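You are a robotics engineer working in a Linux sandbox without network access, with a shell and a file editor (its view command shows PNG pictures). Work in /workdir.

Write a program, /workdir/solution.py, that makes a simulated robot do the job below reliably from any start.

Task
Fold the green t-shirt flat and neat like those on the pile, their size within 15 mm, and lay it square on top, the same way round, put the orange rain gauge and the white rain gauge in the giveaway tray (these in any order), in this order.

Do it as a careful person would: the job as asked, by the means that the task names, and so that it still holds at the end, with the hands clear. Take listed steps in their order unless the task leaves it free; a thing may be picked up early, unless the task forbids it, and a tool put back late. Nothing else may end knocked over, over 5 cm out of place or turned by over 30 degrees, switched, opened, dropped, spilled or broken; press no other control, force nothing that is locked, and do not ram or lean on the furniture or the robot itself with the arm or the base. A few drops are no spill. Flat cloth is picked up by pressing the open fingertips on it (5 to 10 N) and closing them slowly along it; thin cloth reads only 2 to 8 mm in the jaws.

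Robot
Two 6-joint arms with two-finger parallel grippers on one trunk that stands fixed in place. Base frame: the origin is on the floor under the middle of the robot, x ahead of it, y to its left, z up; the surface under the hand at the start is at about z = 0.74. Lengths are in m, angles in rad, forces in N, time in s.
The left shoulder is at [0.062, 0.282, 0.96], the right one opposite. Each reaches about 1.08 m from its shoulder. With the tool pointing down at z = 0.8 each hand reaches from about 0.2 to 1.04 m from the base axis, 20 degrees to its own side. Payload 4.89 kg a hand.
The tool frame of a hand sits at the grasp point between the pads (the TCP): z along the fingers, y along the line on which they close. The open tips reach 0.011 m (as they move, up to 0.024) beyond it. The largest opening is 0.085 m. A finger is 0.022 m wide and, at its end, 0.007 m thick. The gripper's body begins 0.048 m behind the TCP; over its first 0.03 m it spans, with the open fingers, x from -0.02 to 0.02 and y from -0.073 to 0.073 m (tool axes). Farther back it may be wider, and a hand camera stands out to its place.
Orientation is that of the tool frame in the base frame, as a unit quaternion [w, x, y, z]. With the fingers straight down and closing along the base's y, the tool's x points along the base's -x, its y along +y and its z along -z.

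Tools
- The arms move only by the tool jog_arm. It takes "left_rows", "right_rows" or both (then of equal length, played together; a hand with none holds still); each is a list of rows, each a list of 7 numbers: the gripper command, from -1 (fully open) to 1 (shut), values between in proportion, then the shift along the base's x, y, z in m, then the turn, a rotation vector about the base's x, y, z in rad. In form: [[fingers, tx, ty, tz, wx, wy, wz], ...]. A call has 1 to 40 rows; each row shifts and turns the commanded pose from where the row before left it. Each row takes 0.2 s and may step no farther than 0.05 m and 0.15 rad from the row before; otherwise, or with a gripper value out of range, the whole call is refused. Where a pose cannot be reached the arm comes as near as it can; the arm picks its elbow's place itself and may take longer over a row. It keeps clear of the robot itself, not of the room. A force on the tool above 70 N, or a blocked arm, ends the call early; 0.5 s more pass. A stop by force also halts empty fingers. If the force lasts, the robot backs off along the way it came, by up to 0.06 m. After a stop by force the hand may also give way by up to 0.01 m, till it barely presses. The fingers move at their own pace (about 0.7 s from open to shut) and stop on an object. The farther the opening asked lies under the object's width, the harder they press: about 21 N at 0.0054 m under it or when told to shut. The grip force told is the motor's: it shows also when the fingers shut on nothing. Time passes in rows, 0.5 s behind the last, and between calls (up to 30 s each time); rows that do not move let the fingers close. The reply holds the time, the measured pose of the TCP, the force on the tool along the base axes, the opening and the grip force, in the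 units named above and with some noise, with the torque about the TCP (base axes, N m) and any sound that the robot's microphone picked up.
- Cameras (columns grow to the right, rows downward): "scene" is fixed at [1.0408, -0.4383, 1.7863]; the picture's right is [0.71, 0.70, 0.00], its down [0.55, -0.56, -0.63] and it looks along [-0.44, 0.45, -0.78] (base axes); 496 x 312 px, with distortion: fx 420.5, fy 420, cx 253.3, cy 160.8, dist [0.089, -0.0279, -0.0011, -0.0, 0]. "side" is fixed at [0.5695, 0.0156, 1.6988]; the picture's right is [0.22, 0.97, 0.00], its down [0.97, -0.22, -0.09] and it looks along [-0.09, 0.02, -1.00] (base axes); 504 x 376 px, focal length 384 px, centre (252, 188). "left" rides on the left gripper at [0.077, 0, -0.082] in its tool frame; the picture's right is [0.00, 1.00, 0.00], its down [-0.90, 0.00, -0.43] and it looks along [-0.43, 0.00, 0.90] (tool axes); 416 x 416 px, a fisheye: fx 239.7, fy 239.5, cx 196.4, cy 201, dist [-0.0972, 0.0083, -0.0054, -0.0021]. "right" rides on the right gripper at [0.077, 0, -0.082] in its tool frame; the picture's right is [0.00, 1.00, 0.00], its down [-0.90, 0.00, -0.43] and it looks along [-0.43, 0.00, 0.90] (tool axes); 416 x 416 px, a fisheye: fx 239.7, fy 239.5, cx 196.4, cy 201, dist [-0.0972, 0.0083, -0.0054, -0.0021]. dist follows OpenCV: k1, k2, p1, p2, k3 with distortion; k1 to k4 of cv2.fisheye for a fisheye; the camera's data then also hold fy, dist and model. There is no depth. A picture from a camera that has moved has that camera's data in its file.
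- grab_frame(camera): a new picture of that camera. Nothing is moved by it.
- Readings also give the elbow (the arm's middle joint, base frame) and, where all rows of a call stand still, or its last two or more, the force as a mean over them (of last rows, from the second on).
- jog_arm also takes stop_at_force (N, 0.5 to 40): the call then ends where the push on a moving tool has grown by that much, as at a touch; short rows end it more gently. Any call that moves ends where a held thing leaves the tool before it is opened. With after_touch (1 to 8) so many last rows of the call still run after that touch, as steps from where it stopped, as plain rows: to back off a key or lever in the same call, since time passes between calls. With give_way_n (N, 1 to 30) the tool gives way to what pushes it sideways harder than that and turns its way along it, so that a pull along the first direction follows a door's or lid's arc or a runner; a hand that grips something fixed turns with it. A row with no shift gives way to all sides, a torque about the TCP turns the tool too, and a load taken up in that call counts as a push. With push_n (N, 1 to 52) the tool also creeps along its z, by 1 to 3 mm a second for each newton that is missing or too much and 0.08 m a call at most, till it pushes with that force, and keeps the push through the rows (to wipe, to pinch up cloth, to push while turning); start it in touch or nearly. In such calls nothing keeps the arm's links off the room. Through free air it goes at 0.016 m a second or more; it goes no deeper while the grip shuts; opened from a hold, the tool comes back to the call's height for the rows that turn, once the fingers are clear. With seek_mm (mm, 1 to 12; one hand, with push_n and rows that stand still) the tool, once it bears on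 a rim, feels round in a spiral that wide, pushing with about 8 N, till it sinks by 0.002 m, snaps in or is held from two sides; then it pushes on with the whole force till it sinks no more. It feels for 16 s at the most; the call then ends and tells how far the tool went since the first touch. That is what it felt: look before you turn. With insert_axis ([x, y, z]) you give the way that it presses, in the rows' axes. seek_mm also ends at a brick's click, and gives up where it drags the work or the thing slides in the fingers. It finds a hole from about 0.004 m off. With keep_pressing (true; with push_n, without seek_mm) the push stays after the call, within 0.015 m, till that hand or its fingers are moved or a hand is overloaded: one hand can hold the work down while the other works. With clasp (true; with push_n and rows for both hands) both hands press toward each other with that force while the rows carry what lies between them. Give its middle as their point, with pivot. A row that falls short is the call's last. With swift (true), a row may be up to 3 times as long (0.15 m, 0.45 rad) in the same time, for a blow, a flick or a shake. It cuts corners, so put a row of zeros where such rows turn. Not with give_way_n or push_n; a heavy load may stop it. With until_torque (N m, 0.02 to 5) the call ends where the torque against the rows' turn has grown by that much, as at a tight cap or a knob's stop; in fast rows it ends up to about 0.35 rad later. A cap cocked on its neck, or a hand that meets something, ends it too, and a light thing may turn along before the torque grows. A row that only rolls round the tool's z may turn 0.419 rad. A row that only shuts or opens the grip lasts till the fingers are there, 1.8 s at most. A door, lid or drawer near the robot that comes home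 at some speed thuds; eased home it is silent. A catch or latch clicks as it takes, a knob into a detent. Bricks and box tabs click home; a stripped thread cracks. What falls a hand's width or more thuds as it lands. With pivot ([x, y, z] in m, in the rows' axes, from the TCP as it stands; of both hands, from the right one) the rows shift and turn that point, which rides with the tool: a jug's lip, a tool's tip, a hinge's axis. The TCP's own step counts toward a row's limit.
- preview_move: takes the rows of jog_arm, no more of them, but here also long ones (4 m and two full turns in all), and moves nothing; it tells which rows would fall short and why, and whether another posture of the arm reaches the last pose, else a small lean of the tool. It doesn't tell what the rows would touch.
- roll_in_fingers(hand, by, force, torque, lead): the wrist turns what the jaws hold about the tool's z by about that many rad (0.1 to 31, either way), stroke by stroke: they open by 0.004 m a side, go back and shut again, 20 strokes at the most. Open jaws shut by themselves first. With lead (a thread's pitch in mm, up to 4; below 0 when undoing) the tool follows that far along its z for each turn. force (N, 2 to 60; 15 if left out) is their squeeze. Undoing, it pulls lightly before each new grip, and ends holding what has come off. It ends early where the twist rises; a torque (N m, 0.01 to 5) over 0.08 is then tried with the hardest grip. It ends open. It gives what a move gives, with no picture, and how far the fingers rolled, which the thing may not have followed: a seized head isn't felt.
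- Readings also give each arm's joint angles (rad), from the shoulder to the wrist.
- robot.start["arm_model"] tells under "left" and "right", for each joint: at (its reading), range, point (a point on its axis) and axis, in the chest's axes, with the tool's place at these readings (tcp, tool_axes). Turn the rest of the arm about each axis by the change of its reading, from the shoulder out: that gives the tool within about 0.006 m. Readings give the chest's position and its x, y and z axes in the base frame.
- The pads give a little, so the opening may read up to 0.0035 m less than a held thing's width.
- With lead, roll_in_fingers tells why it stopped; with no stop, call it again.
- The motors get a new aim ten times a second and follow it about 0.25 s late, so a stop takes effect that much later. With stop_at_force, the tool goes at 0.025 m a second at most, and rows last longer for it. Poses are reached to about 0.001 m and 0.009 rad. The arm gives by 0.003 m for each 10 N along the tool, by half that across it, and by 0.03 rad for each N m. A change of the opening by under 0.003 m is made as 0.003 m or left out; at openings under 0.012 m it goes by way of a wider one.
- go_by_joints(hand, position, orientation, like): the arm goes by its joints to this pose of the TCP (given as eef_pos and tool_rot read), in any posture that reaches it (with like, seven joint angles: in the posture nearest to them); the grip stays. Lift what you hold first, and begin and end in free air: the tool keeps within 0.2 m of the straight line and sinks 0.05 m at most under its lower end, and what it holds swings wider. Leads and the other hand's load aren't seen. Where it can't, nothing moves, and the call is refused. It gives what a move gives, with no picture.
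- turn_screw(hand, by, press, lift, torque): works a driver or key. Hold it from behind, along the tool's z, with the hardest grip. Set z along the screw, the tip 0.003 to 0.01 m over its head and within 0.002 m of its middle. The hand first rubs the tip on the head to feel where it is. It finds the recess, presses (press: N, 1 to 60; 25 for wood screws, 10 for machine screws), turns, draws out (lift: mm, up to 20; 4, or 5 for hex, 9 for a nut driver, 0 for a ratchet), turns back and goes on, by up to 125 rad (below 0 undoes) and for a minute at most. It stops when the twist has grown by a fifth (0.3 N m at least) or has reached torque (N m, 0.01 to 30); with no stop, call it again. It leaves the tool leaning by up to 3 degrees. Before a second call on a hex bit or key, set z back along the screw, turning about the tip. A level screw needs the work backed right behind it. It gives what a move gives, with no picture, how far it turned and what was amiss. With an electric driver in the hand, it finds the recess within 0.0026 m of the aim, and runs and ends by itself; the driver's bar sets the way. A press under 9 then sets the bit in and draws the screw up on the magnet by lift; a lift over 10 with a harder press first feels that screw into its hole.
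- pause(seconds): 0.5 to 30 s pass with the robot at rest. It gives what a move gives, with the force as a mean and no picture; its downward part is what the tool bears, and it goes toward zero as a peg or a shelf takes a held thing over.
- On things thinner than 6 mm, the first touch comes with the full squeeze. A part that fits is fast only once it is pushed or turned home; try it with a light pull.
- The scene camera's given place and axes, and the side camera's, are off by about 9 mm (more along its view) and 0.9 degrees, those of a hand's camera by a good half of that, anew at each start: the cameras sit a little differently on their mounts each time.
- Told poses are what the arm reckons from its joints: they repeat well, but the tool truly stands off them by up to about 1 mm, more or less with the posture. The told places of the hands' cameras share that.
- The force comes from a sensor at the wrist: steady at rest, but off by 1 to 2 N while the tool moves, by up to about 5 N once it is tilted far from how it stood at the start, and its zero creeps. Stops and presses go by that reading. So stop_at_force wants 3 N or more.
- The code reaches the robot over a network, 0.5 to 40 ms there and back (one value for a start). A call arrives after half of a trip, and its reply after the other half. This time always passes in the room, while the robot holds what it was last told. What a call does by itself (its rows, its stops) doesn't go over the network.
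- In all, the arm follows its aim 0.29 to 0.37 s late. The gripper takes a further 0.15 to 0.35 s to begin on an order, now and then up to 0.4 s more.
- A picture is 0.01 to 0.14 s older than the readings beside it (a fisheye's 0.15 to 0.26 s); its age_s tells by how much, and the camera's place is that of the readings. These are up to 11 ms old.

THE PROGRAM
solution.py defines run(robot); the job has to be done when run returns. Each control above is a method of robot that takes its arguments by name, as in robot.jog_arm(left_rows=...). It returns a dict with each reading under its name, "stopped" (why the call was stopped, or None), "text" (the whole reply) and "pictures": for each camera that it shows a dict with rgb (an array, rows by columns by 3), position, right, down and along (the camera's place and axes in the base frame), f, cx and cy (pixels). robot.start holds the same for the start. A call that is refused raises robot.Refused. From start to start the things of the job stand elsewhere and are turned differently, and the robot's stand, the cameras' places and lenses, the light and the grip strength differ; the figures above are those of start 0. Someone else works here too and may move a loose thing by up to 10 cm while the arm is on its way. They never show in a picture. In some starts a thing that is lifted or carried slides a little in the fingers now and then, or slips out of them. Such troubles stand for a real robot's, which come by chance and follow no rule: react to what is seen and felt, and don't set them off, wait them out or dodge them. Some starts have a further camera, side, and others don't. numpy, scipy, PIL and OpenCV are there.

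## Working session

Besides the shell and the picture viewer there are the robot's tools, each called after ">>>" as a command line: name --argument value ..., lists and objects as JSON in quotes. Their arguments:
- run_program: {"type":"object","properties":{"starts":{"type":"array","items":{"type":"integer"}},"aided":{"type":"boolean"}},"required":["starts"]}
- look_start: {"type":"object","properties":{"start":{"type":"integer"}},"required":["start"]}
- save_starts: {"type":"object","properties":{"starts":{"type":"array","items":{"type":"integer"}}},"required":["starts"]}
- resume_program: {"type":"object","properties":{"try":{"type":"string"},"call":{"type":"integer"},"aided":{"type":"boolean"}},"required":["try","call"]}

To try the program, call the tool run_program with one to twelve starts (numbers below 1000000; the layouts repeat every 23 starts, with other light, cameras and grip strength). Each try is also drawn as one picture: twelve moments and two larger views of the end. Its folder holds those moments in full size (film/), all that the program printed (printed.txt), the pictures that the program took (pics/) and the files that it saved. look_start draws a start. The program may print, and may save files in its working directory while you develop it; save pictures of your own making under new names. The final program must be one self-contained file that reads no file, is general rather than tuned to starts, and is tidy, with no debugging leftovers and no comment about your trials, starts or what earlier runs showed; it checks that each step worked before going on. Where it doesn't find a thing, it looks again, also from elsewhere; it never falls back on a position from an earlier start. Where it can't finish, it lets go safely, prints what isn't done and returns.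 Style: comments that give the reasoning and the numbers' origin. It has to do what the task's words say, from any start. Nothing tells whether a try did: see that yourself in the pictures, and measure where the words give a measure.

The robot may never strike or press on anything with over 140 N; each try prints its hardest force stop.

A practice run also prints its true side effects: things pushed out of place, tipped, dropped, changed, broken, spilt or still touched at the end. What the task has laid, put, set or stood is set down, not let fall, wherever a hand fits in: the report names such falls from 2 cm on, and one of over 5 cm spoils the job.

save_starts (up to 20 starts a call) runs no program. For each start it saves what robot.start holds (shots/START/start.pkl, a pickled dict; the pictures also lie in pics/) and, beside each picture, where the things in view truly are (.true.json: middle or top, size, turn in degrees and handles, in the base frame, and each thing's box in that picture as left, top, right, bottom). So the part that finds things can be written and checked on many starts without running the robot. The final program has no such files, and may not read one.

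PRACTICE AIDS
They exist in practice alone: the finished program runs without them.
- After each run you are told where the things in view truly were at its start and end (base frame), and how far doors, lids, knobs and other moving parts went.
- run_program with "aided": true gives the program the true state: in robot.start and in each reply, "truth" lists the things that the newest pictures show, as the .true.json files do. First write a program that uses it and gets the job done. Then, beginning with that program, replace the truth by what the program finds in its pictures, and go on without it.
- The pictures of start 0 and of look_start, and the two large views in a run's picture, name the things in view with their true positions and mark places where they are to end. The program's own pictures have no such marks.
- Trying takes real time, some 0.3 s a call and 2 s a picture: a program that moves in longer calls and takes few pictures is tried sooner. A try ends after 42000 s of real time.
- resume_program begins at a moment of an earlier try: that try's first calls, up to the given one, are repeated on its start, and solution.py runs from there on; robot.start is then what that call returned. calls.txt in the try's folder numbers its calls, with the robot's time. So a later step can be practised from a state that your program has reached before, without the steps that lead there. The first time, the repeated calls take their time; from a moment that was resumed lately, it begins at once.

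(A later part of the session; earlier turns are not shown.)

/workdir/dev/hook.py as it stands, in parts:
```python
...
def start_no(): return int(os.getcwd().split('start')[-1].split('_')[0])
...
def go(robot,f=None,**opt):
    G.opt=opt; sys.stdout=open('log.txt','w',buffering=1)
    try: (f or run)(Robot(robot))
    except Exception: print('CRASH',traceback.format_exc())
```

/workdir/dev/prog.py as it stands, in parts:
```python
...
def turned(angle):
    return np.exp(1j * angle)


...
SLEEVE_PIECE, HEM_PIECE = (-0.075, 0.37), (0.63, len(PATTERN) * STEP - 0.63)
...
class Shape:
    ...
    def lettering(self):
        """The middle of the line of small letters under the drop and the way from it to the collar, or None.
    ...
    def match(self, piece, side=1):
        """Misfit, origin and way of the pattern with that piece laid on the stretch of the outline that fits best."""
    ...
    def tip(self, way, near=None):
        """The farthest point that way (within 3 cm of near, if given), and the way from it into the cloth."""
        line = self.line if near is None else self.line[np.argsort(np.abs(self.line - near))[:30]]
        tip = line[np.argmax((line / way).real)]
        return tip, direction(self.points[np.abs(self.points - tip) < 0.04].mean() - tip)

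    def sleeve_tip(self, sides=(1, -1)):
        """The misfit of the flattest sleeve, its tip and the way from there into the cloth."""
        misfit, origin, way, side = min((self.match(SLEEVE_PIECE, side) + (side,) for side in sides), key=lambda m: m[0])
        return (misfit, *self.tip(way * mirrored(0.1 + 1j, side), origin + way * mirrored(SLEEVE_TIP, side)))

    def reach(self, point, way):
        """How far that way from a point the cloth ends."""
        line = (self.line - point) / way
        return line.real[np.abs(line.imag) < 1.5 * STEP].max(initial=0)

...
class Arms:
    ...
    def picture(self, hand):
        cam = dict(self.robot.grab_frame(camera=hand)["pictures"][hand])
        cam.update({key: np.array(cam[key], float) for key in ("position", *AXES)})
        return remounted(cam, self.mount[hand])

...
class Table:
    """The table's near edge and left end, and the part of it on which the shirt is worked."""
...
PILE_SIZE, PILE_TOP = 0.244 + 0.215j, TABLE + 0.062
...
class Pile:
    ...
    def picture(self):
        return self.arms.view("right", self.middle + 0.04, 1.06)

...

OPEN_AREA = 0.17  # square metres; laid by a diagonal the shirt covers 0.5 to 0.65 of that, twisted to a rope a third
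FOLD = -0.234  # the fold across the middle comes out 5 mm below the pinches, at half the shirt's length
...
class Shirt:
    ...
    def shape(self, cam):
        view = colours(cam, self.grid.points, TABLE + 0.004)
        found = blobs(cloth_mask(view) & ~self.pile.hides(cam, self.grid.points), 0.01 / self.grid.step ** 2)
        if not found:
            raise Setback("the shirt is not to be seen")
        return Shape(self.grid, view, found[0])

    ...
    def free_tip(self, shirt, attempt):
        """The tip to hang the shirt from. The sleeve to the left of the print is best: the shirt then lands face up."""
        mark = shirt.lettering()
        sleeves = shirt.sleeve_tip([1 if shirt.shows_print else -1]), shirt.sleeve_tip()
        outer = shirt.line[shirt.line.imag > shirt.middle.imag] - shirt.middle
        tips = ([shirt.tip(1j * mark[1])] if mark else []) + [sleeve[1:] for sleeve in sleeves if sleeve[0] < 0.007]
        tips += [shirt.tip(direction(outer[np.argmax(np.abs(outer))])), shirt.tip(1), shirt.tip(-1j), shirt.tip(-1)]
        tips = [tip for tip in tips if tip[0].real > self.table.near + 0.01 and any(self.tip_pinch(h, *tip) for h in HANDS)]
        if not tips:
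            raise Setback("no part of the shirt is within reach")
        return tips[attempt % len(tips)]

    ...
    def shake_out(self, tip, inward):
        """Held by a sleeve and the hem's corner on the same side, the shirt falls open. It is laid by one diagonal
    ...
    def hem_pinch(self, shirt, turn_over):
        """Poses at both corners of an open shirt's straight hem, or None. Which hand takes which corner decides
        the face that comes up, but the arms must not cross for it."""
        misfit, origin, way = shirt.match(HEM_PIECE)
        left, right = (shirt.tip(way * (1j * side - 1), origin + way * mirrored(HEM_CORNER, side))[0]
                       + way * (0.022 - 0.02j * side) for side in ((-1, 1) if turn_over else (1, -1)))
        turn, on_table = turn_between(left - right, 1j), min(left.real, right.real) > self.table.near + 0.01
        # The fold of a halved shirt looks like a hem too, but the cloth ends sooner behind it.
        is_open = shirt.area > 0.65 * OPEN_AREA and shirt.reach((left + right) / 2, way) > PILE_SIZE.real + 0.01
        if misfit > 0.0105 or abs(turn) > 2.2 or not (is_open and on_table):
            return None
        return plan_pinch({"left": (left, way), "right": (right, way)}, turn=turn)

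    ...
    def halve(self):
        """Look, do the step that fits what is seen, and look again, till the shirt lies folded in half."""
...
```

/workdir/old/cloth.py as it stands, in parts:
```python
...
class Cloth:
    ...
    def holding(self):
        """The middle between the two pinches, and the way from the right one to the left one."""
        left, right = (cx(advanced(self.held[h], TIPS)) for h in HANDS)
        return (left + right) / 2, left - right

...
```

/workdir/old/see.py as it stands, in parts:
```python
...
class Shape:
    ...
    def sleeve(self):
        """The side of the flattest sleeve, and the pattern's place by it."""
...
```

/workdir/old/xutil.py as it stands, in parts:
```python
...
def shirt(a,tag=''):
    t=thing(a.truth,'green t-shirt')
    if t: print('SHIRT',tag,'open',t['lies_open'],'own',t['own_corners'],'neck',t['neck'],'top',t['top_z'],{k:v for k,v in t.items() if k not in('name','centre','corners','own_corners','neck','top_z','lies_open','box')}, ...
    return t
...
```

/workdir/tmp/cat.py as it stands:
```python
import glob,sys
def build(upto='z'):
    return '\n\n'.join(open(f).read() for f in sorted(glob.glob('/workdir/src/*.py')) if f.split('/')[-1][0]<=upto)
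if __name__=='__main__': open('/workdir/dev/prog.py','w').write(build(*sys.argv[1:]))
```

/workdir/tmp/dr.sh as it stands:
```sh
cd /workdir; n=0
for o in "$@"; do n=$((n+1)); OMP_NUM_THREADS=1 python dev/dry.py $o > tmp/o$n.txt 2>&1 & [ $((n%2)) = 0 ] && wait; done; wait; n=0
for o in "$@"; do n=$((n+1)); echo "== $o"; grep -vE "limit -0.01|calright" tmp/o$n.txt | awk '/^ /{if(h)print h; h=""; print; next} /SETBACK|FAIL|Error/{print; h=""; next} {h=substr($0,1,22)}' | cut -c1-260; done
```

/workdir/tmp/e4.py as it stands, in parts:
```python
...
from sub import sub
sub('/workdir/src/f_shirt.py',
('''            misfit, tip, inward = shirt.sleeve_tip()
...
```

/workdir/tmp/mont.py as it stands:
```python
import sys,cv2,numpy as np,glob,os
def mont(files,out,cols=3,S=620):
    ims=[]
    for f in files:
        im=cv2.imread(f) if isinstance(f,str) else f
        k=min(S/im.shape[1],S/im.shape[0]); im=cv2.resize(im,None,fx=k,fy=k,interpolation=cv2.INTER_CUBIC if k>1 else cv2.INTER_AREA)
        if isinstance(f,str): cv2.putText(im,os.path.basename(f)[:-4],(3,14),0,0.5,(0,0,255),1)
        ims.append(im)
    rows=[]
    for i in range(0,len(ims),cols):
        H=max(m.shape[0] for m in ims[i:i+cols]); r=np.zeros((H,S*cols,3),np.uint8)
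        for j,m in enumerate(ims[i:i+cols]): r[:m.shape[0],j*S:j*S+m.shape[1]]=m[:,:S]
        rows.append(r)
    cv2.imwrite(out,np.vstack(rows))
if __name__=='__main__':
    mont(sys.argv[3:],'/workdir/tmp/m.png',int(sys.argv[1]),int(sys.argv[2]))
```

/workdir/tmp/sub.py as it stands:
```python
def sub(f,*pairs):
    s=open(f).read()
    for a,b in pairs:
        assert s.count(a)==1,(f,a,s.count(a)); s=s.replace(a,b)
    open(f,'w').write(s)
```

View /workdir/tmp/m2.png

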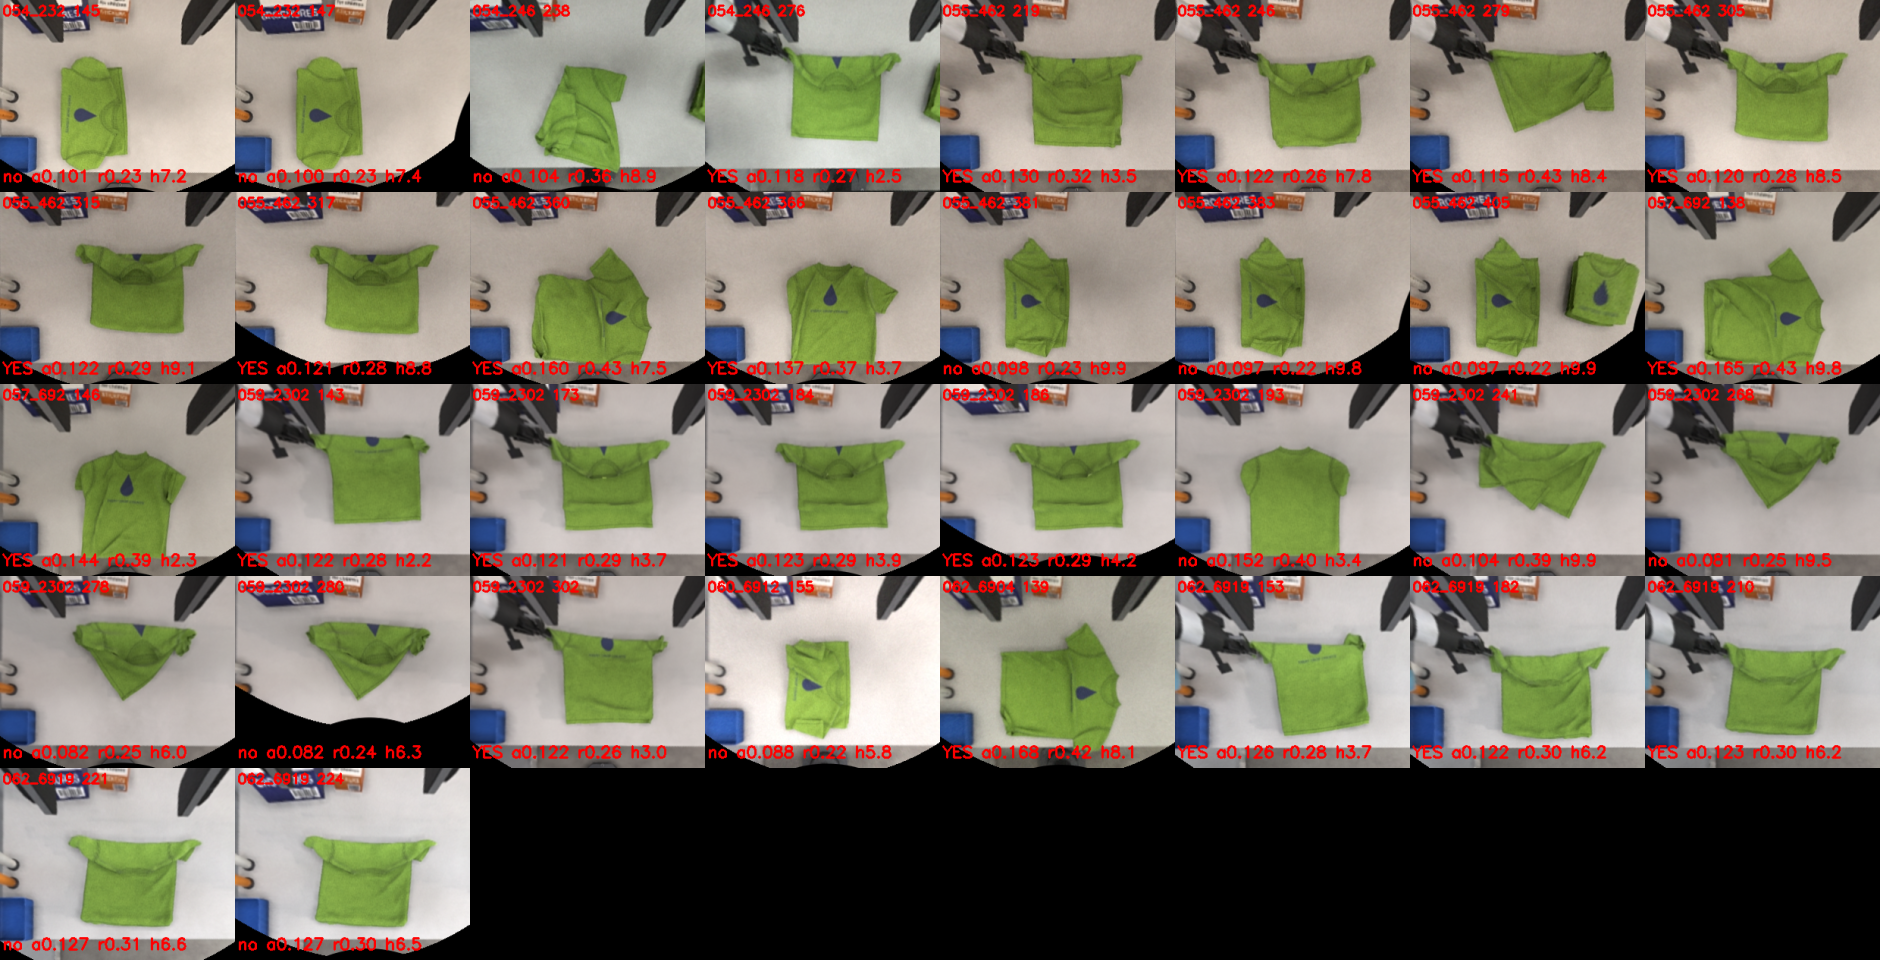

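```bash
cd /workdir && cat > tmp/e5.py <<'EOF'
import sys; sys.path.insert(0,'/workdir/tmp')
from sub import sub
sub('/workdir/src/f_shirt.py',
('''        # The fold of a halved shirt looks like a hem too, but the cloth ends sooner behind it.
        is_open = shirt.area > 0.65 * OPEN_AREA and shirt.reach((left + right) / 2, way) > PILE_SIZE.real + 0.01
        if misfit > 0.0105 or abs(turn) > 2.2 or not (is_open and on_table):
''','''        if misfit > 0.0105 or shirt.area < 0.68 * OPEN_AREA or abs(turn) > 2.2 or not on_table:
'''),
('''laid by a diagonal the shirt covers 0.5 to 0.65 of that, twisted to a rope a third''','''halved or laid by a diagonal the shirt covers 0.5 to 0.65 of that, as a rope a third'''),
('''        mark = shirt.lettering()
        sleeves = shirt.sleeve_tip([1 if shirt.shows_print else -1]), shirt.sleeve_tip()
''','''        mark, (misfit, _, way) = shirt.lettering(), shirt.match(HEM_PIECE)
        flat_face_down = misfit < 0.007 and shirt.area > 0.8 * OPEN_AREA and not shirt.shows_print
        sleeves = shirt.sleeve_tip([1 if shirt.shows_print else -1]), shirt.sleeve_tip()
'''),
('''        tips = ([shirt.tip(1j * mark[1])] if mark else []) + [sleeve[1:] for sleeve in sleeves if sleeve[0] < 0.007]
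''','''        tips = [shirt.tip(1j * mark[1])] if mark else [shirt.tip(-1j * way)] * flat_face_down
        tips += [sleeve[1:] for sleeve in sleeves if sleeve[0] < 0.007]
'''),
('''else [shirt.tip(-1j * way)] * flat_face_down''','''else [shirt.tip(-1j * way)] if flat_face_down else []'''))
EOF
python tmp/e5.py && python tmp/cat.py && awk 'length>125' dev/prog.py
pc(){ k=$(ls runs/$1/pics | grep png | awk -F_ '$1>0' | grep -n "^$2_" | cut -d: -f1); grep grab runs/$1/calls.txt | sed -n ${k}p; }; pc 062_start6919 153; pc 059_start2302 173
cat > solution.py <<'EOF'
import sys; sys.path.insert(0,'/workdir/dev')
import hook
from prog import *
def part(robot):
    near,left,m,w={19:(0.65,0.45,0.925-0.688j,0.33),2:(0.55,0.45,0.857-0.69j,-0.49)}[hook.start_no()%23]
    a=Arms(robot); a.opening['left']=0; a.holding.add('left')
    t=Table.__new__(Table); t.arms,t.near,t.left,t.far=a,near,left,near+0.55
    p=Pile.__new__(Pile); p.arms,p.table,p.middle,p.way=a,t,m,turned(w)
    s=Shirt(a,t,p)
    def first(*_):
        del s.lay_by_diagonal
        s.seen=s.shape(a.picture('right')); return s.seen
    s.lay_by_diagonal=first
    s.shake_out(0,0); s.halve(); print('HALVED')
def run(robot): hook.go(robot,part,clock=robot.start['clock']+300)
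EOF
bash tmp/dr.sh "" "hem=1 again=1"
```

```text
128 170.8 s grab_frame
143 243.9 s grab_frame
== 
10 | 0.2 | OK | t=234 
       gap 0.022 halve:1454>fold_half:1424>release:1244
20 | 0.6 | OK | t=248 
       gap 0.021 halve:1454>fold_half:1424>release:1244
== hem=1 again=1
10 | 0.2 | OK | t=273 
       gap 0.022 halve:1454>fold_half:1424>release:1244
```

>>> resume_program --try "062_start6919" --call 127

```text
start 6919: the program ran to its end; ended at 207 s after 18 calls; force stops 0; side effects: none; picture: runs/063_start6919/film.png
truly, at the start (base frame, m): green t-shirt middle [0.951, -0.34, 0.766], its own corners (two of the hem, then the upper outer ends) [[0.909, -0.382, 0.746], [0.916, -0.329, 0.742], [0.973, -0.367, 0.741], [0.894, -0.205, 0.747]], the middle of its top edge [0.974, -0.289, 0.742], 20% lying open; orange rain gauge middle [0.792, 0.138, 0.788], turned -138.0 degrees; giveaway tray top [0.813, -0.059, 0.744], turned 168.0 degrees; white rain gauge middle [0.901, 0.107, 0.788], turned -134.0 degrees; giveaway tray middle [0.813, -0.059, 0.76], turned 168.0 degrees
truly, at the end (base frame, m): green t-shirt middle [0.822, 0.093, 0.743], its own corners (two of the hem, then the upper outer ends) [[1.0, -0.017, 0.742], [0.657, -0.025, 0.745], [0.628, 0.088, 0.66], [0.985, 0.039, 0.746]], the middle of its top edge [0.817, -0.027, 0.748], 49% lying open; orange rain gauge middle [0.881, 0.405, 0.788], turned -142.0 degrees; giveaway tray top [0.734, 0.385, 0.744], turned -180.0 degrees; white rain gauge middle [0.955, 0.404, 0.788], turned -134.0 degrees; giveaway tray middle [0.734, 0.385, 0.76], turned -180.0 degrees
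```

>>> resume_program --try "059_start2302" --call 142

```text
start 2302: the program ran to its end; ended at 336 s after 35 calls; force stops 0; side effects: none; picture: runs/064_start2302/film.png
truly, at the start (base frame, m): green t-shirt middle [0.826, -0.377, 0.766], its own corners (two of the hem, then the upper outer ends) [[0.784, -0.418, 0.746], [0.791, -0.365, 0.742], [0.848, -0.404, 0.741], [0.771, -0.241, 0.747]], the middle of its top edge [0.849, -0.326, 0.742], 20% lying open; orange rain gauge middle [0.942, 0.064, 0.788], turned -45.0 degrees; giveaway tray top [0.768, 0.021, 0.744], turned -89.0 degrees; white rain gauge middle [0.899, -0.088, 0.788], turned -13.0 degrees; giveaway tray middle [0.768, 0.021, 0.76], turned -89.0 degrees
truly, at the end (base frame, m): green t-shirt middle [0.794, 0.093, 0.747], its own corners (two of the hem, then the upper outer ends) [[0.966, -0.025, 0.75], [0.63, -0.033, 0.742], [0.614, 0.092, 0.742], [1.009, 0.098, 0.742]], the middle of its top edge [0.787, -0.027, 0.747], 52% lying open; orange rain gauge middle [0.778, 0.408, 0.788], turned -46.0 degrees; giveaway tray top [0.631, 0.388, 0.744], turned -90.0 degrees; white rain gauge middle [0.855, 0.409, 0.788], turned -12.0 degrees; giveaway tray middle [0.631, 0.388, 0.76], turned -90.0 degrees
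```

```bash
cd /workdir && cp old/solution062.py solution.py; grep -hv "^  jog" runs/063*/log.txt runs/064*/log.txt; grep -h STOP runs/06[34]*/log.txt | cut -c1-200; python - <<'EOF'
import sys,glob,cv2; sys.path.insert(0,'tmp')
from mont import mont
V=[]
for f in sorted(glob.glob('runs/06[34]*/v*.png')):
    v=cv2.imread(f); cv2.putText(v,f[5:],(3,30),0,0.9,(0,0,255),2); V.append(v)
mont(V,'tmp/m2.png',6,300)
EOF
```

```text
HALF ok below 0.043 bow 0.0018 skew 0.008 creases 0.017 [0.24  0.245 0.245 0.243]
HALVED
HALF ok below 0.041 bow 0.0018 skew -0.000 creases 0.013 [0.238 0.242 0.246 0.245]
HALVED
```

View /workdir/tmp/m2.png

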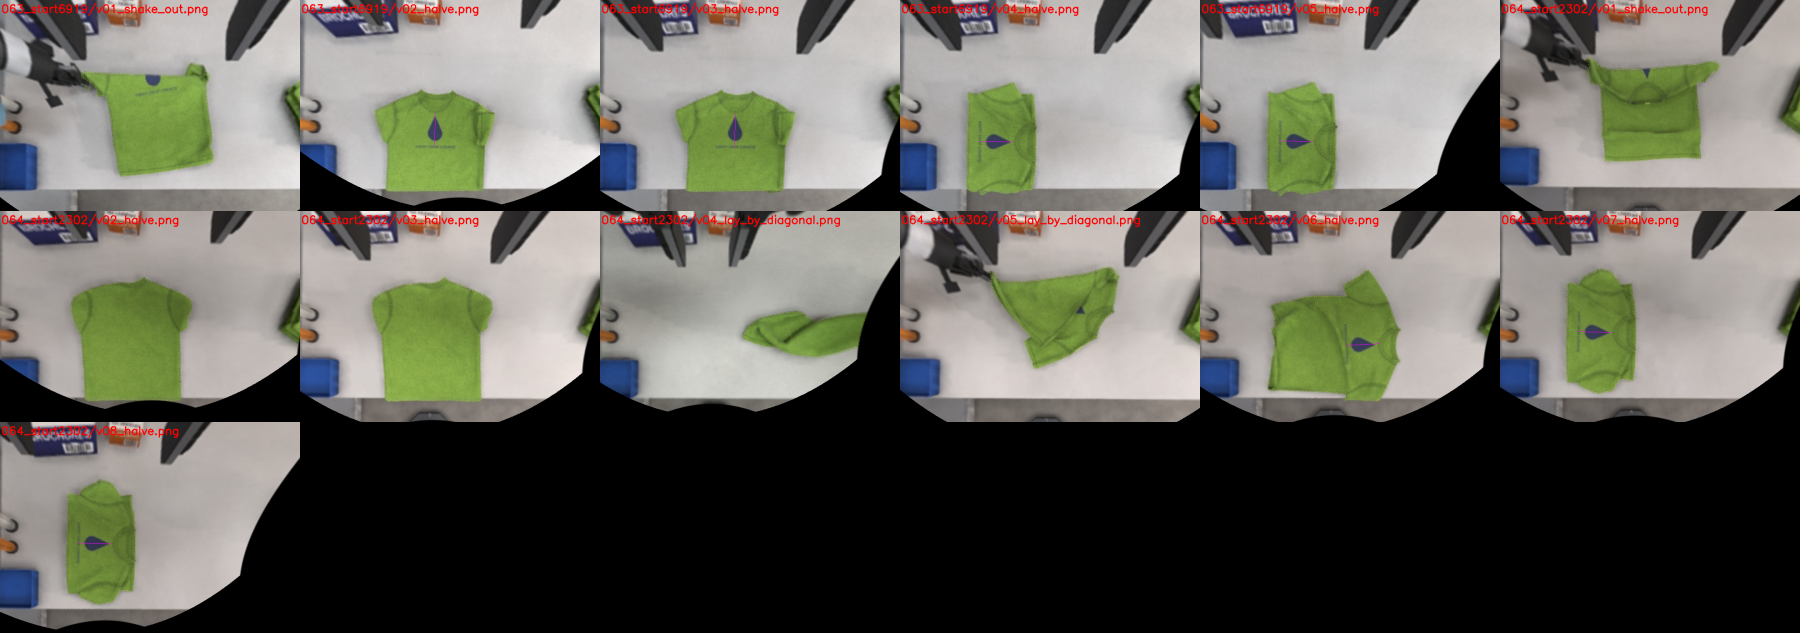

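```bash
cd /workdir && cp dev/prog.py solution.py && cp solution.py old/solution065.py && python -c "import solution" && grep -nE "open\(|imwrite|pickle|/workdir|truth|start [0-9]|trial" solution.py
```

```text
(no output)
```

>>> run_program --starts '[9202,9205,9210,9212,9215,9216,9217,9218,9219,9220,9221,9222]'

```text
start 9202: the program ran to its end; ended at 378 s after 237 calls; force stops 0; side effects: none; picture: runs/065_start9202/film.png
truly, at the start (base frame, m): green t-shirt middle [0.826, -0.377, 0.766], its own corners (two of the hem, then the upper outer ends) [[0.784, -0.419, 0.746], [0.791, -0.365, 0.742], [0.848, -0.404, 0.741], [0.771, -0.242, 0.747]], the middle of its top edge [0.849, -0.326, 0.742], 20% lying open; orange rain gauge middle [0.942, 0.064, 0.788], turned -45.0 degrees; giveaway tray top [0.768, 0.021, 0.744], turned -89.0 degrees; white rain gauge middle [0.899, -0.088, 0.788], turned -13.0 degrees; giveaway tray middle [0.768, 0.021, 0.76], turned -89.0 degrees; folded green t-shirt middle [0.861, -0.694, 0.792], turned -117.0 degrees; folded green t-shirt middle [0.867, -0.688, 0.771], turned -116.0 degrees; folded green t-shirt middle [0.859, -0.691, 0.75], turned -119.0 degrees
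truly, at the end (base frame, m): green t-shirt middle [0.845, -0.686, 0.811], its own corners (two of the hem, then the upper outer ends) [[0.986, -0.694, 0.803], [0.933, -0.715, 0.804], [0.883, -0.643, 0.803], [0.847, -0.733, 0.811]], the middle of its top edge [0.952, -0.745, 0.808], 29% lying open; orange rain gauge middle [0.771, -0.016, 0.792], turned -135.0 degrees; giveaway tray top [0.77, 0.022, 0.744], turned -89.0 degrees; white rain gauge middle [0.771, 0.06, 0.792], turned 77.0 degrees; folded green t-shirt middle [0.857, -0.691, 0.792], turned -117.0 degrees; folded green t-shirt middle [0.862, -0.687, 0.771], turned -116.0 degrees; folded green t-shirt middle [0.857, -0.689, 0.75], turned -117.0 degrees
The folded shirt measures 0.253 by 0.216 m.
The shirt is on the pile and both gauges are in the tray.

start 9205: the program ran to its end; ended at 573 s after 353 calls; force stops 0; side effects: none; picture: runs/065_start9205/film.png
truly, at the start (base frame, m): green t-shirt middle [0.924, -0.192, 0.766], its own corners (two of the hem, then the upper outer ends) [[0.865, -0.201, 0.746], [0.901, -0.162, 0.742], [0.925, -0.227, 0.741], [0.957, -0.05, 0.747]], the middle of its top edge [0.972, -0.164, 0.742], 20% lying open; orange rain gauge middle [0.752, 0.37, 0.788], turned -165.0 degrees; giveaway tray top [0.766, 0.077, 0.744], turned -77.0 degrees; white rain gauge middle [0.922, 0.323, 0.788], turned -155.0 degrees; giveaway tray middle [0.766, 0.077, 0.76], turned -77.0 degrees
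truly, at the end (base frame, m): green t-shirt middle [0.92, -0.558, 0.812], its own corners (two of the hem, then the upper outer ends) [[1.041, -0.513, 0.804], [1.012, -0.577, 0.804], [0.968, -0.522, 0.803], [0.929, -0.571, 0.818]], the middle of its top edge [1.046, -0.554, 0.805], 30% lying open; orange rain gauge middle [0.775, 0.041, 0.792], turned 118.0 degrees; giveaway tray top [0.767, 0.078, 0.744], turned -77.0 degrees; white rain gauge middle [0.759, 0.112, 0.792], turned 128.0 degrees; folded green t-shirt middle [0.924, -0.558, 0.792], turned -93.0 degrees; folded green t-shirt middle [0.929, -0.557, 0.771], turned -92.0 degrees; folded green t-shirt middle [0.928, -0.564, 0.75], turned -93.0 degrees; giveaway tray middle [0.767, 0.078, 0.76], turned -77.0 degrees
Once more: it sticks out
The folded shirt measures 0.257 by 0.226 m.
The shirt is on the pile and both gauges are in the tray.

start 9210: the program ran to its end; ended at 314 s after 211 calls; force stops 0; side effects: none; picture: runs/065_start9210/film.png
truly, at the start (base frame, m): green t-shirt middle [0.453, 0.086, 0.766], its own corners (two of the hem, then the upper outer ends) [[0.405, 0.051, 0.746], [0.419, 0.102, 0.742], [0.47, 0.056, 0.741], [0.416, 0.228, 0.747]], the middle of its top edge [0.482, 0.133, 0.742], 20% lying open; orange rain gauge middle [0.525, 0.214, 0.788], turned -180.0 degrees; giveaway tray top [0.353, 0.317, 0.744], turned -111.0 degrees; white rain gauge middle [0.644, 0.336, 0.788], turned -29.0 degrees; giveaway tray middle [0.353, 0.317, 0.76], turned -111.0 degrees; folded green t-shirt middle [0.469, -0.315, 0.792], turned -69.0 degrees; folded green t-shirt middle [0.472, -0.309, 0.771], turned -68.0 degrees; folded green t-shirt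 middle [0.47, -0.314, 0.75], turned -71.0 degrees
truly, at the end (base frame, m): green t-shirt middle [0.466, -0.316, 0.812], its own corners (two of the hem, then the upper outer ends) [[0.559, -0.224, 0.804], [0.574, -0.302, 0.804], [0.476, -0.262, 0.803], [0.503, -0.349, 0.812]], the middle of its top edge [0.577, -0.259, 0.807], 29% lying open; orange rain gauge middle [0.339, 0.284, 0.792], turned -112.0 degrees; giveaway tray top [0.353, 0.317, 0.744], turned -112.0 degrees; white rain gauge middle [0.368, 0.353, 0.792], turned 38.0 degrees; folded green t-shirt middle [0.473, -0.312, 0.792], turned -68.0 degrees; folded green t-shirt middle [0.476, -0.307, 0.771], turned -67.0 degrees; folded green t-shirt middle [0.474, -0.312, 0.75], turned -69.0 degrees; brochure box middle [0.845, 0.57, 0.785], turned -86.0 degrees
The folded shirt measures 0.253 by 0.217 m.
The shirt is on the pile and both gauges are in the tray.

start 9212: the program ran to its end; ended at 382 s after 243 calls; force stops 0; side effects: none; picture: runs/065_start9212/film.png
truly, at the start (base frame, m): green t-shirt middle [0.75, -0.275, 0.766], its own corners (two of the hem, then the upper outer ends) [[0.702, -0.309, 0.746], [0.717, -0.258, 0.742], [0.767, -0.305, 0.741], [0.717, -0.133, 0.747]], the middle of its top edge [0.781, -0.229, 0.742], 20% lying open; orange rain gauge middle [0.811, 0.266, 0.788], turned 112.0 degrees; giveaway tray top [0.607, 0.152, 0.744], turned -80.0 degrees; white rain gauge middle [0.776, -0.007, 0.788], turned 111.0 degrees; giveaway tray middle [0.607, 0.152, 0.76], turned -80.0 degrees
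truly, at the end (base frame, m): green t-shirt middle [0.613, -0.775, 0.811], its own corners (two of the hem, then the upper outer ends) [[0.746, -0.716, 0.799], [0.722, -0.794, 0.807], [0.623, -0.726, 0.803], [0.633, -0.813, 0.813]], the middle of its top edge [0.73, -0.778, 0.81], 29% lying open; orange rain gauge middle [0.617, 0.117, 0.792], turned 31.0 degrees; giveaway tray top [0.608, 0.152, 0.744], turned -80.0 degrees; white rain gauge middle [0.602, 0.19, 0.792], turned 30.0 degrees; giveaway tray middle [0.608, 0.152, 0.76], turned -80.0 degrees; folded green t-shirt middle [0.625, -0.776, 0.792], turned -90.0 degrees; folded green t-shirt middle [0.632, -0.771, 0.771], turned -89.0 degrees; folded green t-shirt middle [0.627, -0.778, 0.75], turned -90.0 degrees
The folded shirt measures 0.248 by 0.221 m.
The shirt is on the pile and both gauges are in the tray.

start 9215: the program ran to its end; ended at 547 s after 336 calls; force stops 0; side effects: none; picture: runs/065_start9215/film.png
truly, at the start (base frame, m): green t-shirt middle [0.662, -0.185, 0.766], its own corners (two of the hem, then the upper outer ends) [[0.61, -0.216, 0.746], [0.63, -0.166, 0.742], [0.676, -0.217, 0.741], [0.64, -0.041, 0.747]], the middle of its top edge [0.696, -0.142, 0.742], 20% lying open; orange rain gauge middle [0.699, 0.237, 0.788], turned -10.0 degrees; giveaway tray top [0.68, 0.097, 0.744], turned 94.0 degrees; white rain gauge middle [0.602, 0.364, 0.788], turned 123.0 degrees; folded green t-shirt middle [0.676, -0.47, 0.792], turned -62.0 degrees; folded green t-shirt middle [0.678, -0.464, 0.771], turned -61.0 degrees; folded green t-shirt middle [0.677, -0.472, 0.75], turned -64.0 degrees
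truly, at the end (base frame, m): green t-shirt middle [0.666, -0.472, 0.811], its own corners (two of the hem, then the upper outer ends) [[0.754, -0.386, 0.804], [0.766, -0.439, 0.804], [0.67, -0.425, 0.803], [0.702, -0.501, 0.813]], the middle of its top edge [0.775, -0.406, 0.807], 30% lying open; orange rain gauge middle [0.684, 0.061, 0.792], turned -89.0 degrees; giveaway tray top [0.68, 0.097, 0.744], turned 95.0 degrees; white rain gauge middle [0.678, 0.134, 0.792], turned 38.0 degrees; folded green t-shirt middle [0.674, -0.467, 0.792], turned -62.0 degrees; folded green t-shirt middle [0.676, -0.461, 0.771], turned -61.0 degrees; folded green t-shirt middle [0.677, -0.467, 0.75], turned -62.0 degrees
Once more: the fingers missed the orange gauge
The folded shirt measures 0.258 by 0.219 m.
Once more: it is not safely of the pile's size
The folded shirt measures 0.253 by 0.219 m.
The shirt is on the pile and both gauges are in the tray.

start 9216: the program ran to its end; ended at 332 s after 211 calls; force stops 0; side effects: none; picture: runs/065_start9216/film.png
truly, at the start (base frame, m): green t-shirt middle [0.561, -0.119, 0.766], its own corners (two of the hem, then the upper outer ends) [[0.502, -0.129, 0.746], [0.538, -0.089, 0.742], [0.563, -0.154, 0.741], [0.591, 0.024, 0.747]], the middle of its top edge [0.608, -0.09, 0.742], 20% lying open; orange rain gauge middle [0.534, 0.191, 0.788], turned 91.0 degrees; giveaway tray top [0.342, 0.243, 0.744], turned -90.0 degrees; white rain gauge middle [0.699, 0.253, 0.788], turned 66.0 degrees; brochure box middle [0.895, 0.42, 0.785], turned -86.0 degrees; folded green t-shirt middle [0.54, -0.501, 0.792], turned -112.0 degrees; folded green t-shirt middle [0.546, -0.499, 0.771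], turned -111.0 degrees; sticker box middle [0.895, 0.2, 0.765], turned -97.0 degrees; folded green t-shirt middle [0.538, -0.501, 0.75], turned -113.0 degrees
truly, at the end (base frame, m): green t-shirt middle [0.536, -0.496, 0.811], its own corners (two of the hem, then the upper outer ends) [[0.667, -0.5, 0.804], [0.627, -0.544, 0.804], [0.569, -0.465, 0.803], [0.536, -0.536, 0.816]], the middle of its top edge [0.658, -0.532, 0.808], 29% lying open; orange rain gauge middle [0.34, 0.208, 0.792], turned -179.0 degrees; giveaway tray top [0.34, 0.244, 0.744], turned -90.0 degrees; white rain gauge middle [0.341, 0.284, 0.792], turned 157.0 degrees; folded green t-shirt middle [0.542, -0.5, 0.792], turned -110.0 degrees; folded green t-shirt middle [0.548, -0.499, 0.771], turned -109.0 degrees; folded green t-shirt middle [0.541, -0.501, 0.75], turned -112.0 degrees; giveaway tray middle [0.34, 0.244, 0.76], turned -90.0 degrees
The folded shirt measures 0.254 by 0.219 m.
The shirt is on the pile and both gauges are in the tray.

start 9217: the program ran to its end; ended at 359 s after 237 calls; force stops 0; side effects: none; picture: runs/065_start9217/film.png
truly, at the start (base frame, m): green t-shirt middle [0.518, -0.363, 0.766], its own corners (two of the hem, then the upper outer ends) [[0.468, -0.396, 0.746], [0.485, -0.345, 0.742], [0.534, -0.394, 0.741], [0.49, -0.22, 0.747]], the middle of its top edge [0.55, -0.318, 0.742], 20% lying open; orange rain gauge middle [0.696, 0.056, 0.788], turned 91.0 degrees; giveaway tray top [0.415, 0.051, 0.744], turned 144.0 degrees; white rain gauge middle [0.68, 0.145, 0.788], turned -158.0 degrees; giveaway tray middle [0.415, 0.051, 0.76], turned 144.0 degrees; brochure box middle [0.895, 0.22,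 0.785], turned -86.0 degrees; sticker box middle [0.895, 0.0, 0.765], turned -97.0 degrees
truly, at the end (base frame, m): green t-shirt middle [0.559, -0.768, 0.812], its own corners (two of the hem, then the upper outer ends) [[0.666, -0.71, 0.804], [0.661, -0.783, 0.805], [0.59, -0.725, 0.803], [0.567, -0.806, 0.811]], the middle of its top edge [0.677, -0.782, 0.811], 30% lying open; orange rain gauge middle [0.445, 0.031, 0.792], turned 56.0 degrees; giveaway tray top [0.416, 0.051, 0.744], turned 145.0 degrees; white rain gauge middle [0.386, 0.074, 0.792], turned -169.0 degrees; folded green t-shirt middle [0.572, -0.769, 0.792], turned -100.0 degrees; folded green t-shirt middle [0.577, -0.774, 0.771], turned -99.0 degrees; folded green t-shirt middle [0.573, -0.78, 0.75], turned -101.0 degrees
The folded shirt measures 0.246 by 0.221 m.
The shirt is on the pile and both gauges are in the tray.

start 9218: the program ran to its end; ended at 337 s after 219 calls; force stops 0; side effects: none; picture: runs/065_start9218/film.png
truly, at the start (base frame, m): green t-shirt middle [0.531, -0.153, 0.766], its own corners (two of the hem, then the upper outer ends) [[0.479, -0.183, 0.746], [0.499, -0.133, 0.742], [0.544, -0.186, 0.741], [0.512, -0.009, 0.747]], the middle of its top edge [0.566, -0.111, 0.742], 20% lying open; orange rain gauge middle [0.603, 0.299, 0.788], turned -170.0 degrees; giveaway tray top [0.399, 0.202, 0.744], turned -102.0 degrees; white rain gauge middle [0.63, 0.109, 0.788], turned 149.0 degrees; giveaway tray middle [0.399, 0.202, 0.76], turned -102.0 degrees; brochure box middle [0.895, 0.42, 0.785], turned -86.0 degrees; sticker box middle [0.895, 0.2, 0.765], turned -97.0 degrees; folded green t-shirt middle [0.437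, -0.553, 0.792], turned -82.0 degrees
truly, at the end (base frame, m): green t-shirt middle [0.438, -0.555, 0.811], its own corners (two of the hem, then the upper outer ends) [[0.552, -0.5, 0.804], [0.552, -0.562, 0.804], [0.459, -0.511, 0.803], [0.462, -0.592, 0.811]], the middle of its top edge [0.56, -0.526, 0.808], 30% lying open; orange rain gauge middle [0.391, 0.168, 0.792], turned -92.0 degrees; giveaway tray top [0.397, 0.204, 0.744], turned -102.0 degrees; white rain gauge middle [0.407, 0.242, 0.792], turned -133.0 degrees; folded green t-shirt middle [0.447, -0.553, 0.792], turned -82.0 degrees; folded green t-shirt middle [0.454, -0.542, 0.771], turned -81.0 degrees; folded green t-shirt middle [0.451, -0.547, 0.75], turned -83.0 degrees; giveaway tray middle [0.397, 0.204, 0.76], turned -102.0 degrees
The folded shirt measures 0.256 by 0.223 m.
The shirt is on the pile and both gauges are in the tray.

start 9219: the program ran to its end; ended at 1138 s after 597 calls; force stops 0; side effects: none; picture: runs/065_start9219/film.png
truly, at the start (base frame, m): green t-shirt middle [0.951, -0.34, 0.766], its own corners (two of the hem, then the upper outer ends) [[0.909, -0.382, 0.746], [0.916, -0.329, 0.742], [0.973, -0.367, 0.741], [0.894, -0.205, 0.747]], the middle of its top edge [0.974, -0.289, 0.742], 20% lying open; orange rain gauge middle [0.792, 0.138, 0.788], turned -138.0 degrees; giveaway tray top [0.813, -0.059, 0.744], turned 168.0 degrees; white rain gauge middle [0.901, 0.107, 0.788], turned -134.0 degrees; giveaway tray middle [0.813, -0.059, 0.76], turned 168.0 degrees
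truly, at the end (base frame, m): green t-shirt middle [0.911, -0.693, 0.812], its own corners (two of the hem, then the upper outer ends) [[1.005, -0.607, 0.804], [1.012, -0.69, 0.804], [0.932, -0.639, 0.803], [0.942, -0.717, 0.812]], the middle of its top edge [1.033, -0.651, 0.808], 29% lying open; orange rain gauge middle [0.777, -0.051, 0.792], turned -153.0 degrees; giveaway tray top [0.814, -0.06, 0.744], turned 169.0 degrees; white rain gauge middle [0.85, -0.066, 0.792], turned -145.0 degrees; folded green t-shirt middle [0.916, -0.691, 0.792], turned -73.0 degrees; folded green t-shirt middle [0.922, -0.685, 0.771], turned -71.0 degrees; folded green t-shirt middle [0.923, -0.688, 0.75], turned -71.0 degrees
Once more: the shirt hung short, so it was not held by a corner
Once more: the shirt hung short, so it was not held by a corner
Once more: it sticks out
The folded shirt measures 0.259 by 0.221 m.
Once more: it is not safely of the pile's size
The folded shirt measures 0.255 by 0.218 m.
The shirt is on the pile and both gauges are in the tray.

start 9220: the program ran to its end; ended at 641 s after 372 calls; force stops 0; side effects: none; picture: runs/065_start9220/film.png
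truly, at the start (base frame, m): green t-shirt middle [0.891, 0.088, 0.766], its own corners (two of the hem, then the upper outer ends) [[0.841, 0.055, 0.746], [0.858, 0.106, 0.742], [0.907, 0.057, 0.741], [0.863, 0.231, 0.747]], the middle of its top edge [0.923, 0.133, 0.742], 20% lying open; orange rain gauge middle [0.773, 0.302, 0.788], turned 61.0 degrees; giveaway tray top [0.725, 0.464, 0.744], turned -90.0 degrees; white rain gauge middle [0.917, 0.445, 0.788], turned 84.0 degrees; giveaway tray middle [0.725, 0.464, 0.76], turned -90.0 degrees
truly, at the end (base frame, m): green t-shirt middle [0.928, -0.375, 0.812], its own corners (two of the hem, then the upper outer ends) [[1.048, -0.343, 0.803], [1.019, -0.403, 0.804], [0.984, -0.348, 0.803], [0.928, -0.404, 0.816]], the middle of its top edge [1.056, -0.385, 0.804], 29% lying open; orange rain gauge middle [0.728, 0.425, 0.792], turned 160.0 degrees; giveaway tray top [0.728, 0.464, 0.744], turned -90.0 degrees; white rain gauge middle [0.729, 0.5, 0.792], turned 174.0 degrees; folded green t-shirt middle [0.927, -0.374, 0.792], turned -100.0 degrees; folded green t-shirt middle [0.932, -0.378, 0.771], turned -99.0 degrees; giveaway tray middle [0.728, 0.464, 0.76], turned -90.0 degrees; folded green t-shirt middle [0.929, -0.383, 0.75], turned -100.0 degrees
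The folded shirt measures 0.261 by 0.225 m.
Once more: it is not safely of the pile's size
The folded shirt measures 0.255 by 0.218 m.
The shirt is on the pile and both gauges are in the tray.

start 9221: the program ran to its end; ended at 334 s after 225 calls; force stops 0; side effects: none; picture: runs/065_start9221/film.png
truly, at the start (base frame, m): green t-shirt middle [0.636, -0.271, 0.766], its own corners (two of the hem, then the upper outer ends) [[0.582, -0.296, 0.746], [0.606, -0.248, 0.742], [0.647, -0.304, 0.741], [0.63, -0.125, 0.747]], the middle of its top edge [0.675, -0.231, 0.742], 20% lying open; orange rain gauge middle [0.689, 0.325, 0.788], turned 70.0 degrees; giveaway tray top [0.559, 0.087, 0.744], turned -61.0 degrees; white rain gauge middle [0.695, 0.245, 0.788], turned 110.0 degrees; giveaway tray middle [0.559, 0.087, 0.76], turned -61.0 degrees; brochure box middle [0.995, 0.32, 0.785], turned -86.0 degrees
truly, at the end (base frame, m): green t-shirt middle [0.539, -0.67, 0.811], its own corners (two of the hem, then the upper outer ends) [[0.651, -0.601, 0.804], [0.649, -0.67, 0.804], [0.557, -0.625, 0.803], [0.565, -0.712, 0.811]], the middle of its top edge [0.663, -0.642, 0.811], 29% lying open; orange rain gauge middle [0.579, 0.056, 0.792], turned 55.0 degrees; giveaway tray top [0.559, 0.087, 0.744], turned -61.0 degrees; white rain gauge middle [0.541, 0.12, 0.792], turned 49.0 degrees; folded green t-shirt middle [0.543, -0.669, 0.792], turned -81.0 degrees; folded green t-shirt middle [0.549, -0.659, 0.771], turned -79.0 degrees; folded green t-shirt middle [0.547, -0.665, 0.75], turned -81.0 degrees; giveaway tray middle [0.559, 0.087, 0.76], turned -61.0 degrees
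The folded shirt measures 0.256 by 0.219 m.
The shirt is on the pile and both gauges are in the tray.

start 9222: the program ran to its end; ended at 373 s after 241 calls; force stops 0; side effects: none; picture: runs/065_start9222/film.png
truly, at the start (base frame, m): green t-shirt middle [0.833, -0.377, 0.766], its own corners (two of the hem, then the upper outer ends) [[0.775, -0.389, 0.746], [0.809, -0.348, 0.742], [0.837, -0.412, 0.741], [0.859, -0.233, 0.747]], the middle of its top edge [0.88, -0.347, 0.742], 21% lying open; orange rain gauge middle [0.892, -0.004, 0.788], turned -154.0 degrees; giveaway tray top [0.729, -0.016, 0.744], turned 48.0 degrees; white rain gauge middle [0.789, 0.174, 0.788], turned 153.0 degrees; giveaway tray middle [0.729, -0.016, 0.76], turned 48.0 degrees
truly, at the end (base frame, m): green t-shirt middle [0.792, -0.72, 0.811], its own corners (two of the hem, then the upper outer ends) [[0.931, -0.715, 0.804], [0.871, -0.75, 0.806], [0.817, -0.684, 0.803], [0.803, -0.763, 0.811]], the middle of its top edge [0.916, -0.757, 0.812], 30% lying open; orange rain gauge middle [0.705, -0.042, 0.792], turned -88.0 degrees; giveaway tray top [0.73, -0.015, 0.744], turned 48.0 degrees; white rain gauge middle [0.755, 0.012, 0.792], turned -164.0 degrees; folded green t-shirt middle [0.803, -0.722, 0.792], turned -108.0 degrees; folded green t-shirt middle [0.808, -0.724, 0.771], turned -107.0 degrees; folded green t-shirt middle [0.804, -0.727, 0.75], turned -108.0 degrees
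The folded shirt measures 0.256 by 0.219 m.
The shirt is on the pile and both gauges are in the tray.
```

```bash
cd /workdir && cmp solution.py old/solution065.py && python tmp/ev.py 065 9202:0.857:-0.691:-117 9205:0.924:-0.558:-93 9210:0.473:-0.312:-68 9212:0.625:-0.776:-90 9215:0.674:-0.467:-62 9216:0.542:-0.5:-110 9217:0.572:-0.769:-100 9218:0.447:-0.553:-82 9219:0.916:-0.691:-73 9220:0.927:-0.374:-100 9221:0.543:-0.669:-81 9222:0.803:-0.722:-108
```

```text
9202 fit 0.29 pile moved 0.006 0.1deg | x -0.128 0.123 y -0.107 0.108 size 0.251 x 0.215 | box 0.250 x 0.215 turn -0.5 fill 0.94 letters -0.8deg
9205 fit 0.44 pile moved 0.009 -0.2deg | x -0.120 0.135 y -0.111 0.114 size 0.255 x 0.225 | box 0.255 x 0.225 turn 0.0 fill 0.91 letters 3.8deg
9210 fit 0.16 pile moved 0.005 1.0deg | x -0.127 0.126 y -0.109 0.108 size 0.253 x 0.217 | box 0.252 x 0.215 turn 1.4 fill 0.94 letters 2.9deg
9212 fit 0.21 pile moved 0.004 0.1deg | x -0.124 0.124 y -0.108 0.111 size 0.248 x 0.219 | box 0.248 x 0.219 turn 0.0 fill 0.96 letters -0.3deg
9215 fit 0.22 pile moved 0.003 0.1deg | x -0.126 0.127 y -0.109 0.108 size 0.253 x 0.218 | box 0.253 x 0.217 turn 0.2 fill 0.94 letters 1.5deg
9216 fit 0.22 pile moved 0.002 1.2deg | x -0.125 0.128 y -0.107 0.111 size 0.253 x 0.218 | box 0.253 x 0.218 turn 0.0 fill 0.94 letters 2.0deg
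9217 fit 0.22 pile moved 0.003 0.8deg | x -0.127 0.118 y -0.109 0.111 size 0.245 x 0.220 | box 0.245 x 0.220 turn 0.0 fill 0.95 letters 1.1deg
9218 fit 0.22 pile moved 0.010 0.5deg | x -0.129 0.125 y -0.111 0.110 size 0.254 x 0.221 | box 0.254 x 0.219 turn 1.6 fill 0.94 letters 2.4deg
9219 fit 0.19 pile moved 0.010 -1.9deg | x -0.124 0.131 y -0.109 0.111 size 0.255 x 0.220 | box 0.254 x 0.218 turn 1.2 fill 0.94 letters 1.5deg
9220 fit 0.16 pile moved 0.008 -1.4deg | x -0.118 0.137 y -0.109 0.109 size 0.254 x 0.218 | box 0.254 x 0.218 turn -0.3 fill 0.93 letters 2.4deg
9221 fit 0.24 pile moved 0.004 0.4deg | x -0.123 0.133 y -0.109 0.110 size 0.256 x 0.219 | box 0.255 x 0.216 turn 2.1 fill 0.94 letters 2.0deg
9222 fit 0.27 pile moved 0.001 -0.1deg | x -0.128 0.127 y -0.109 0.110 size 0.255 x 0.219 | box 0.255 x 0.219 turn 0.0 fill 0.93 letters 2.4deg
```

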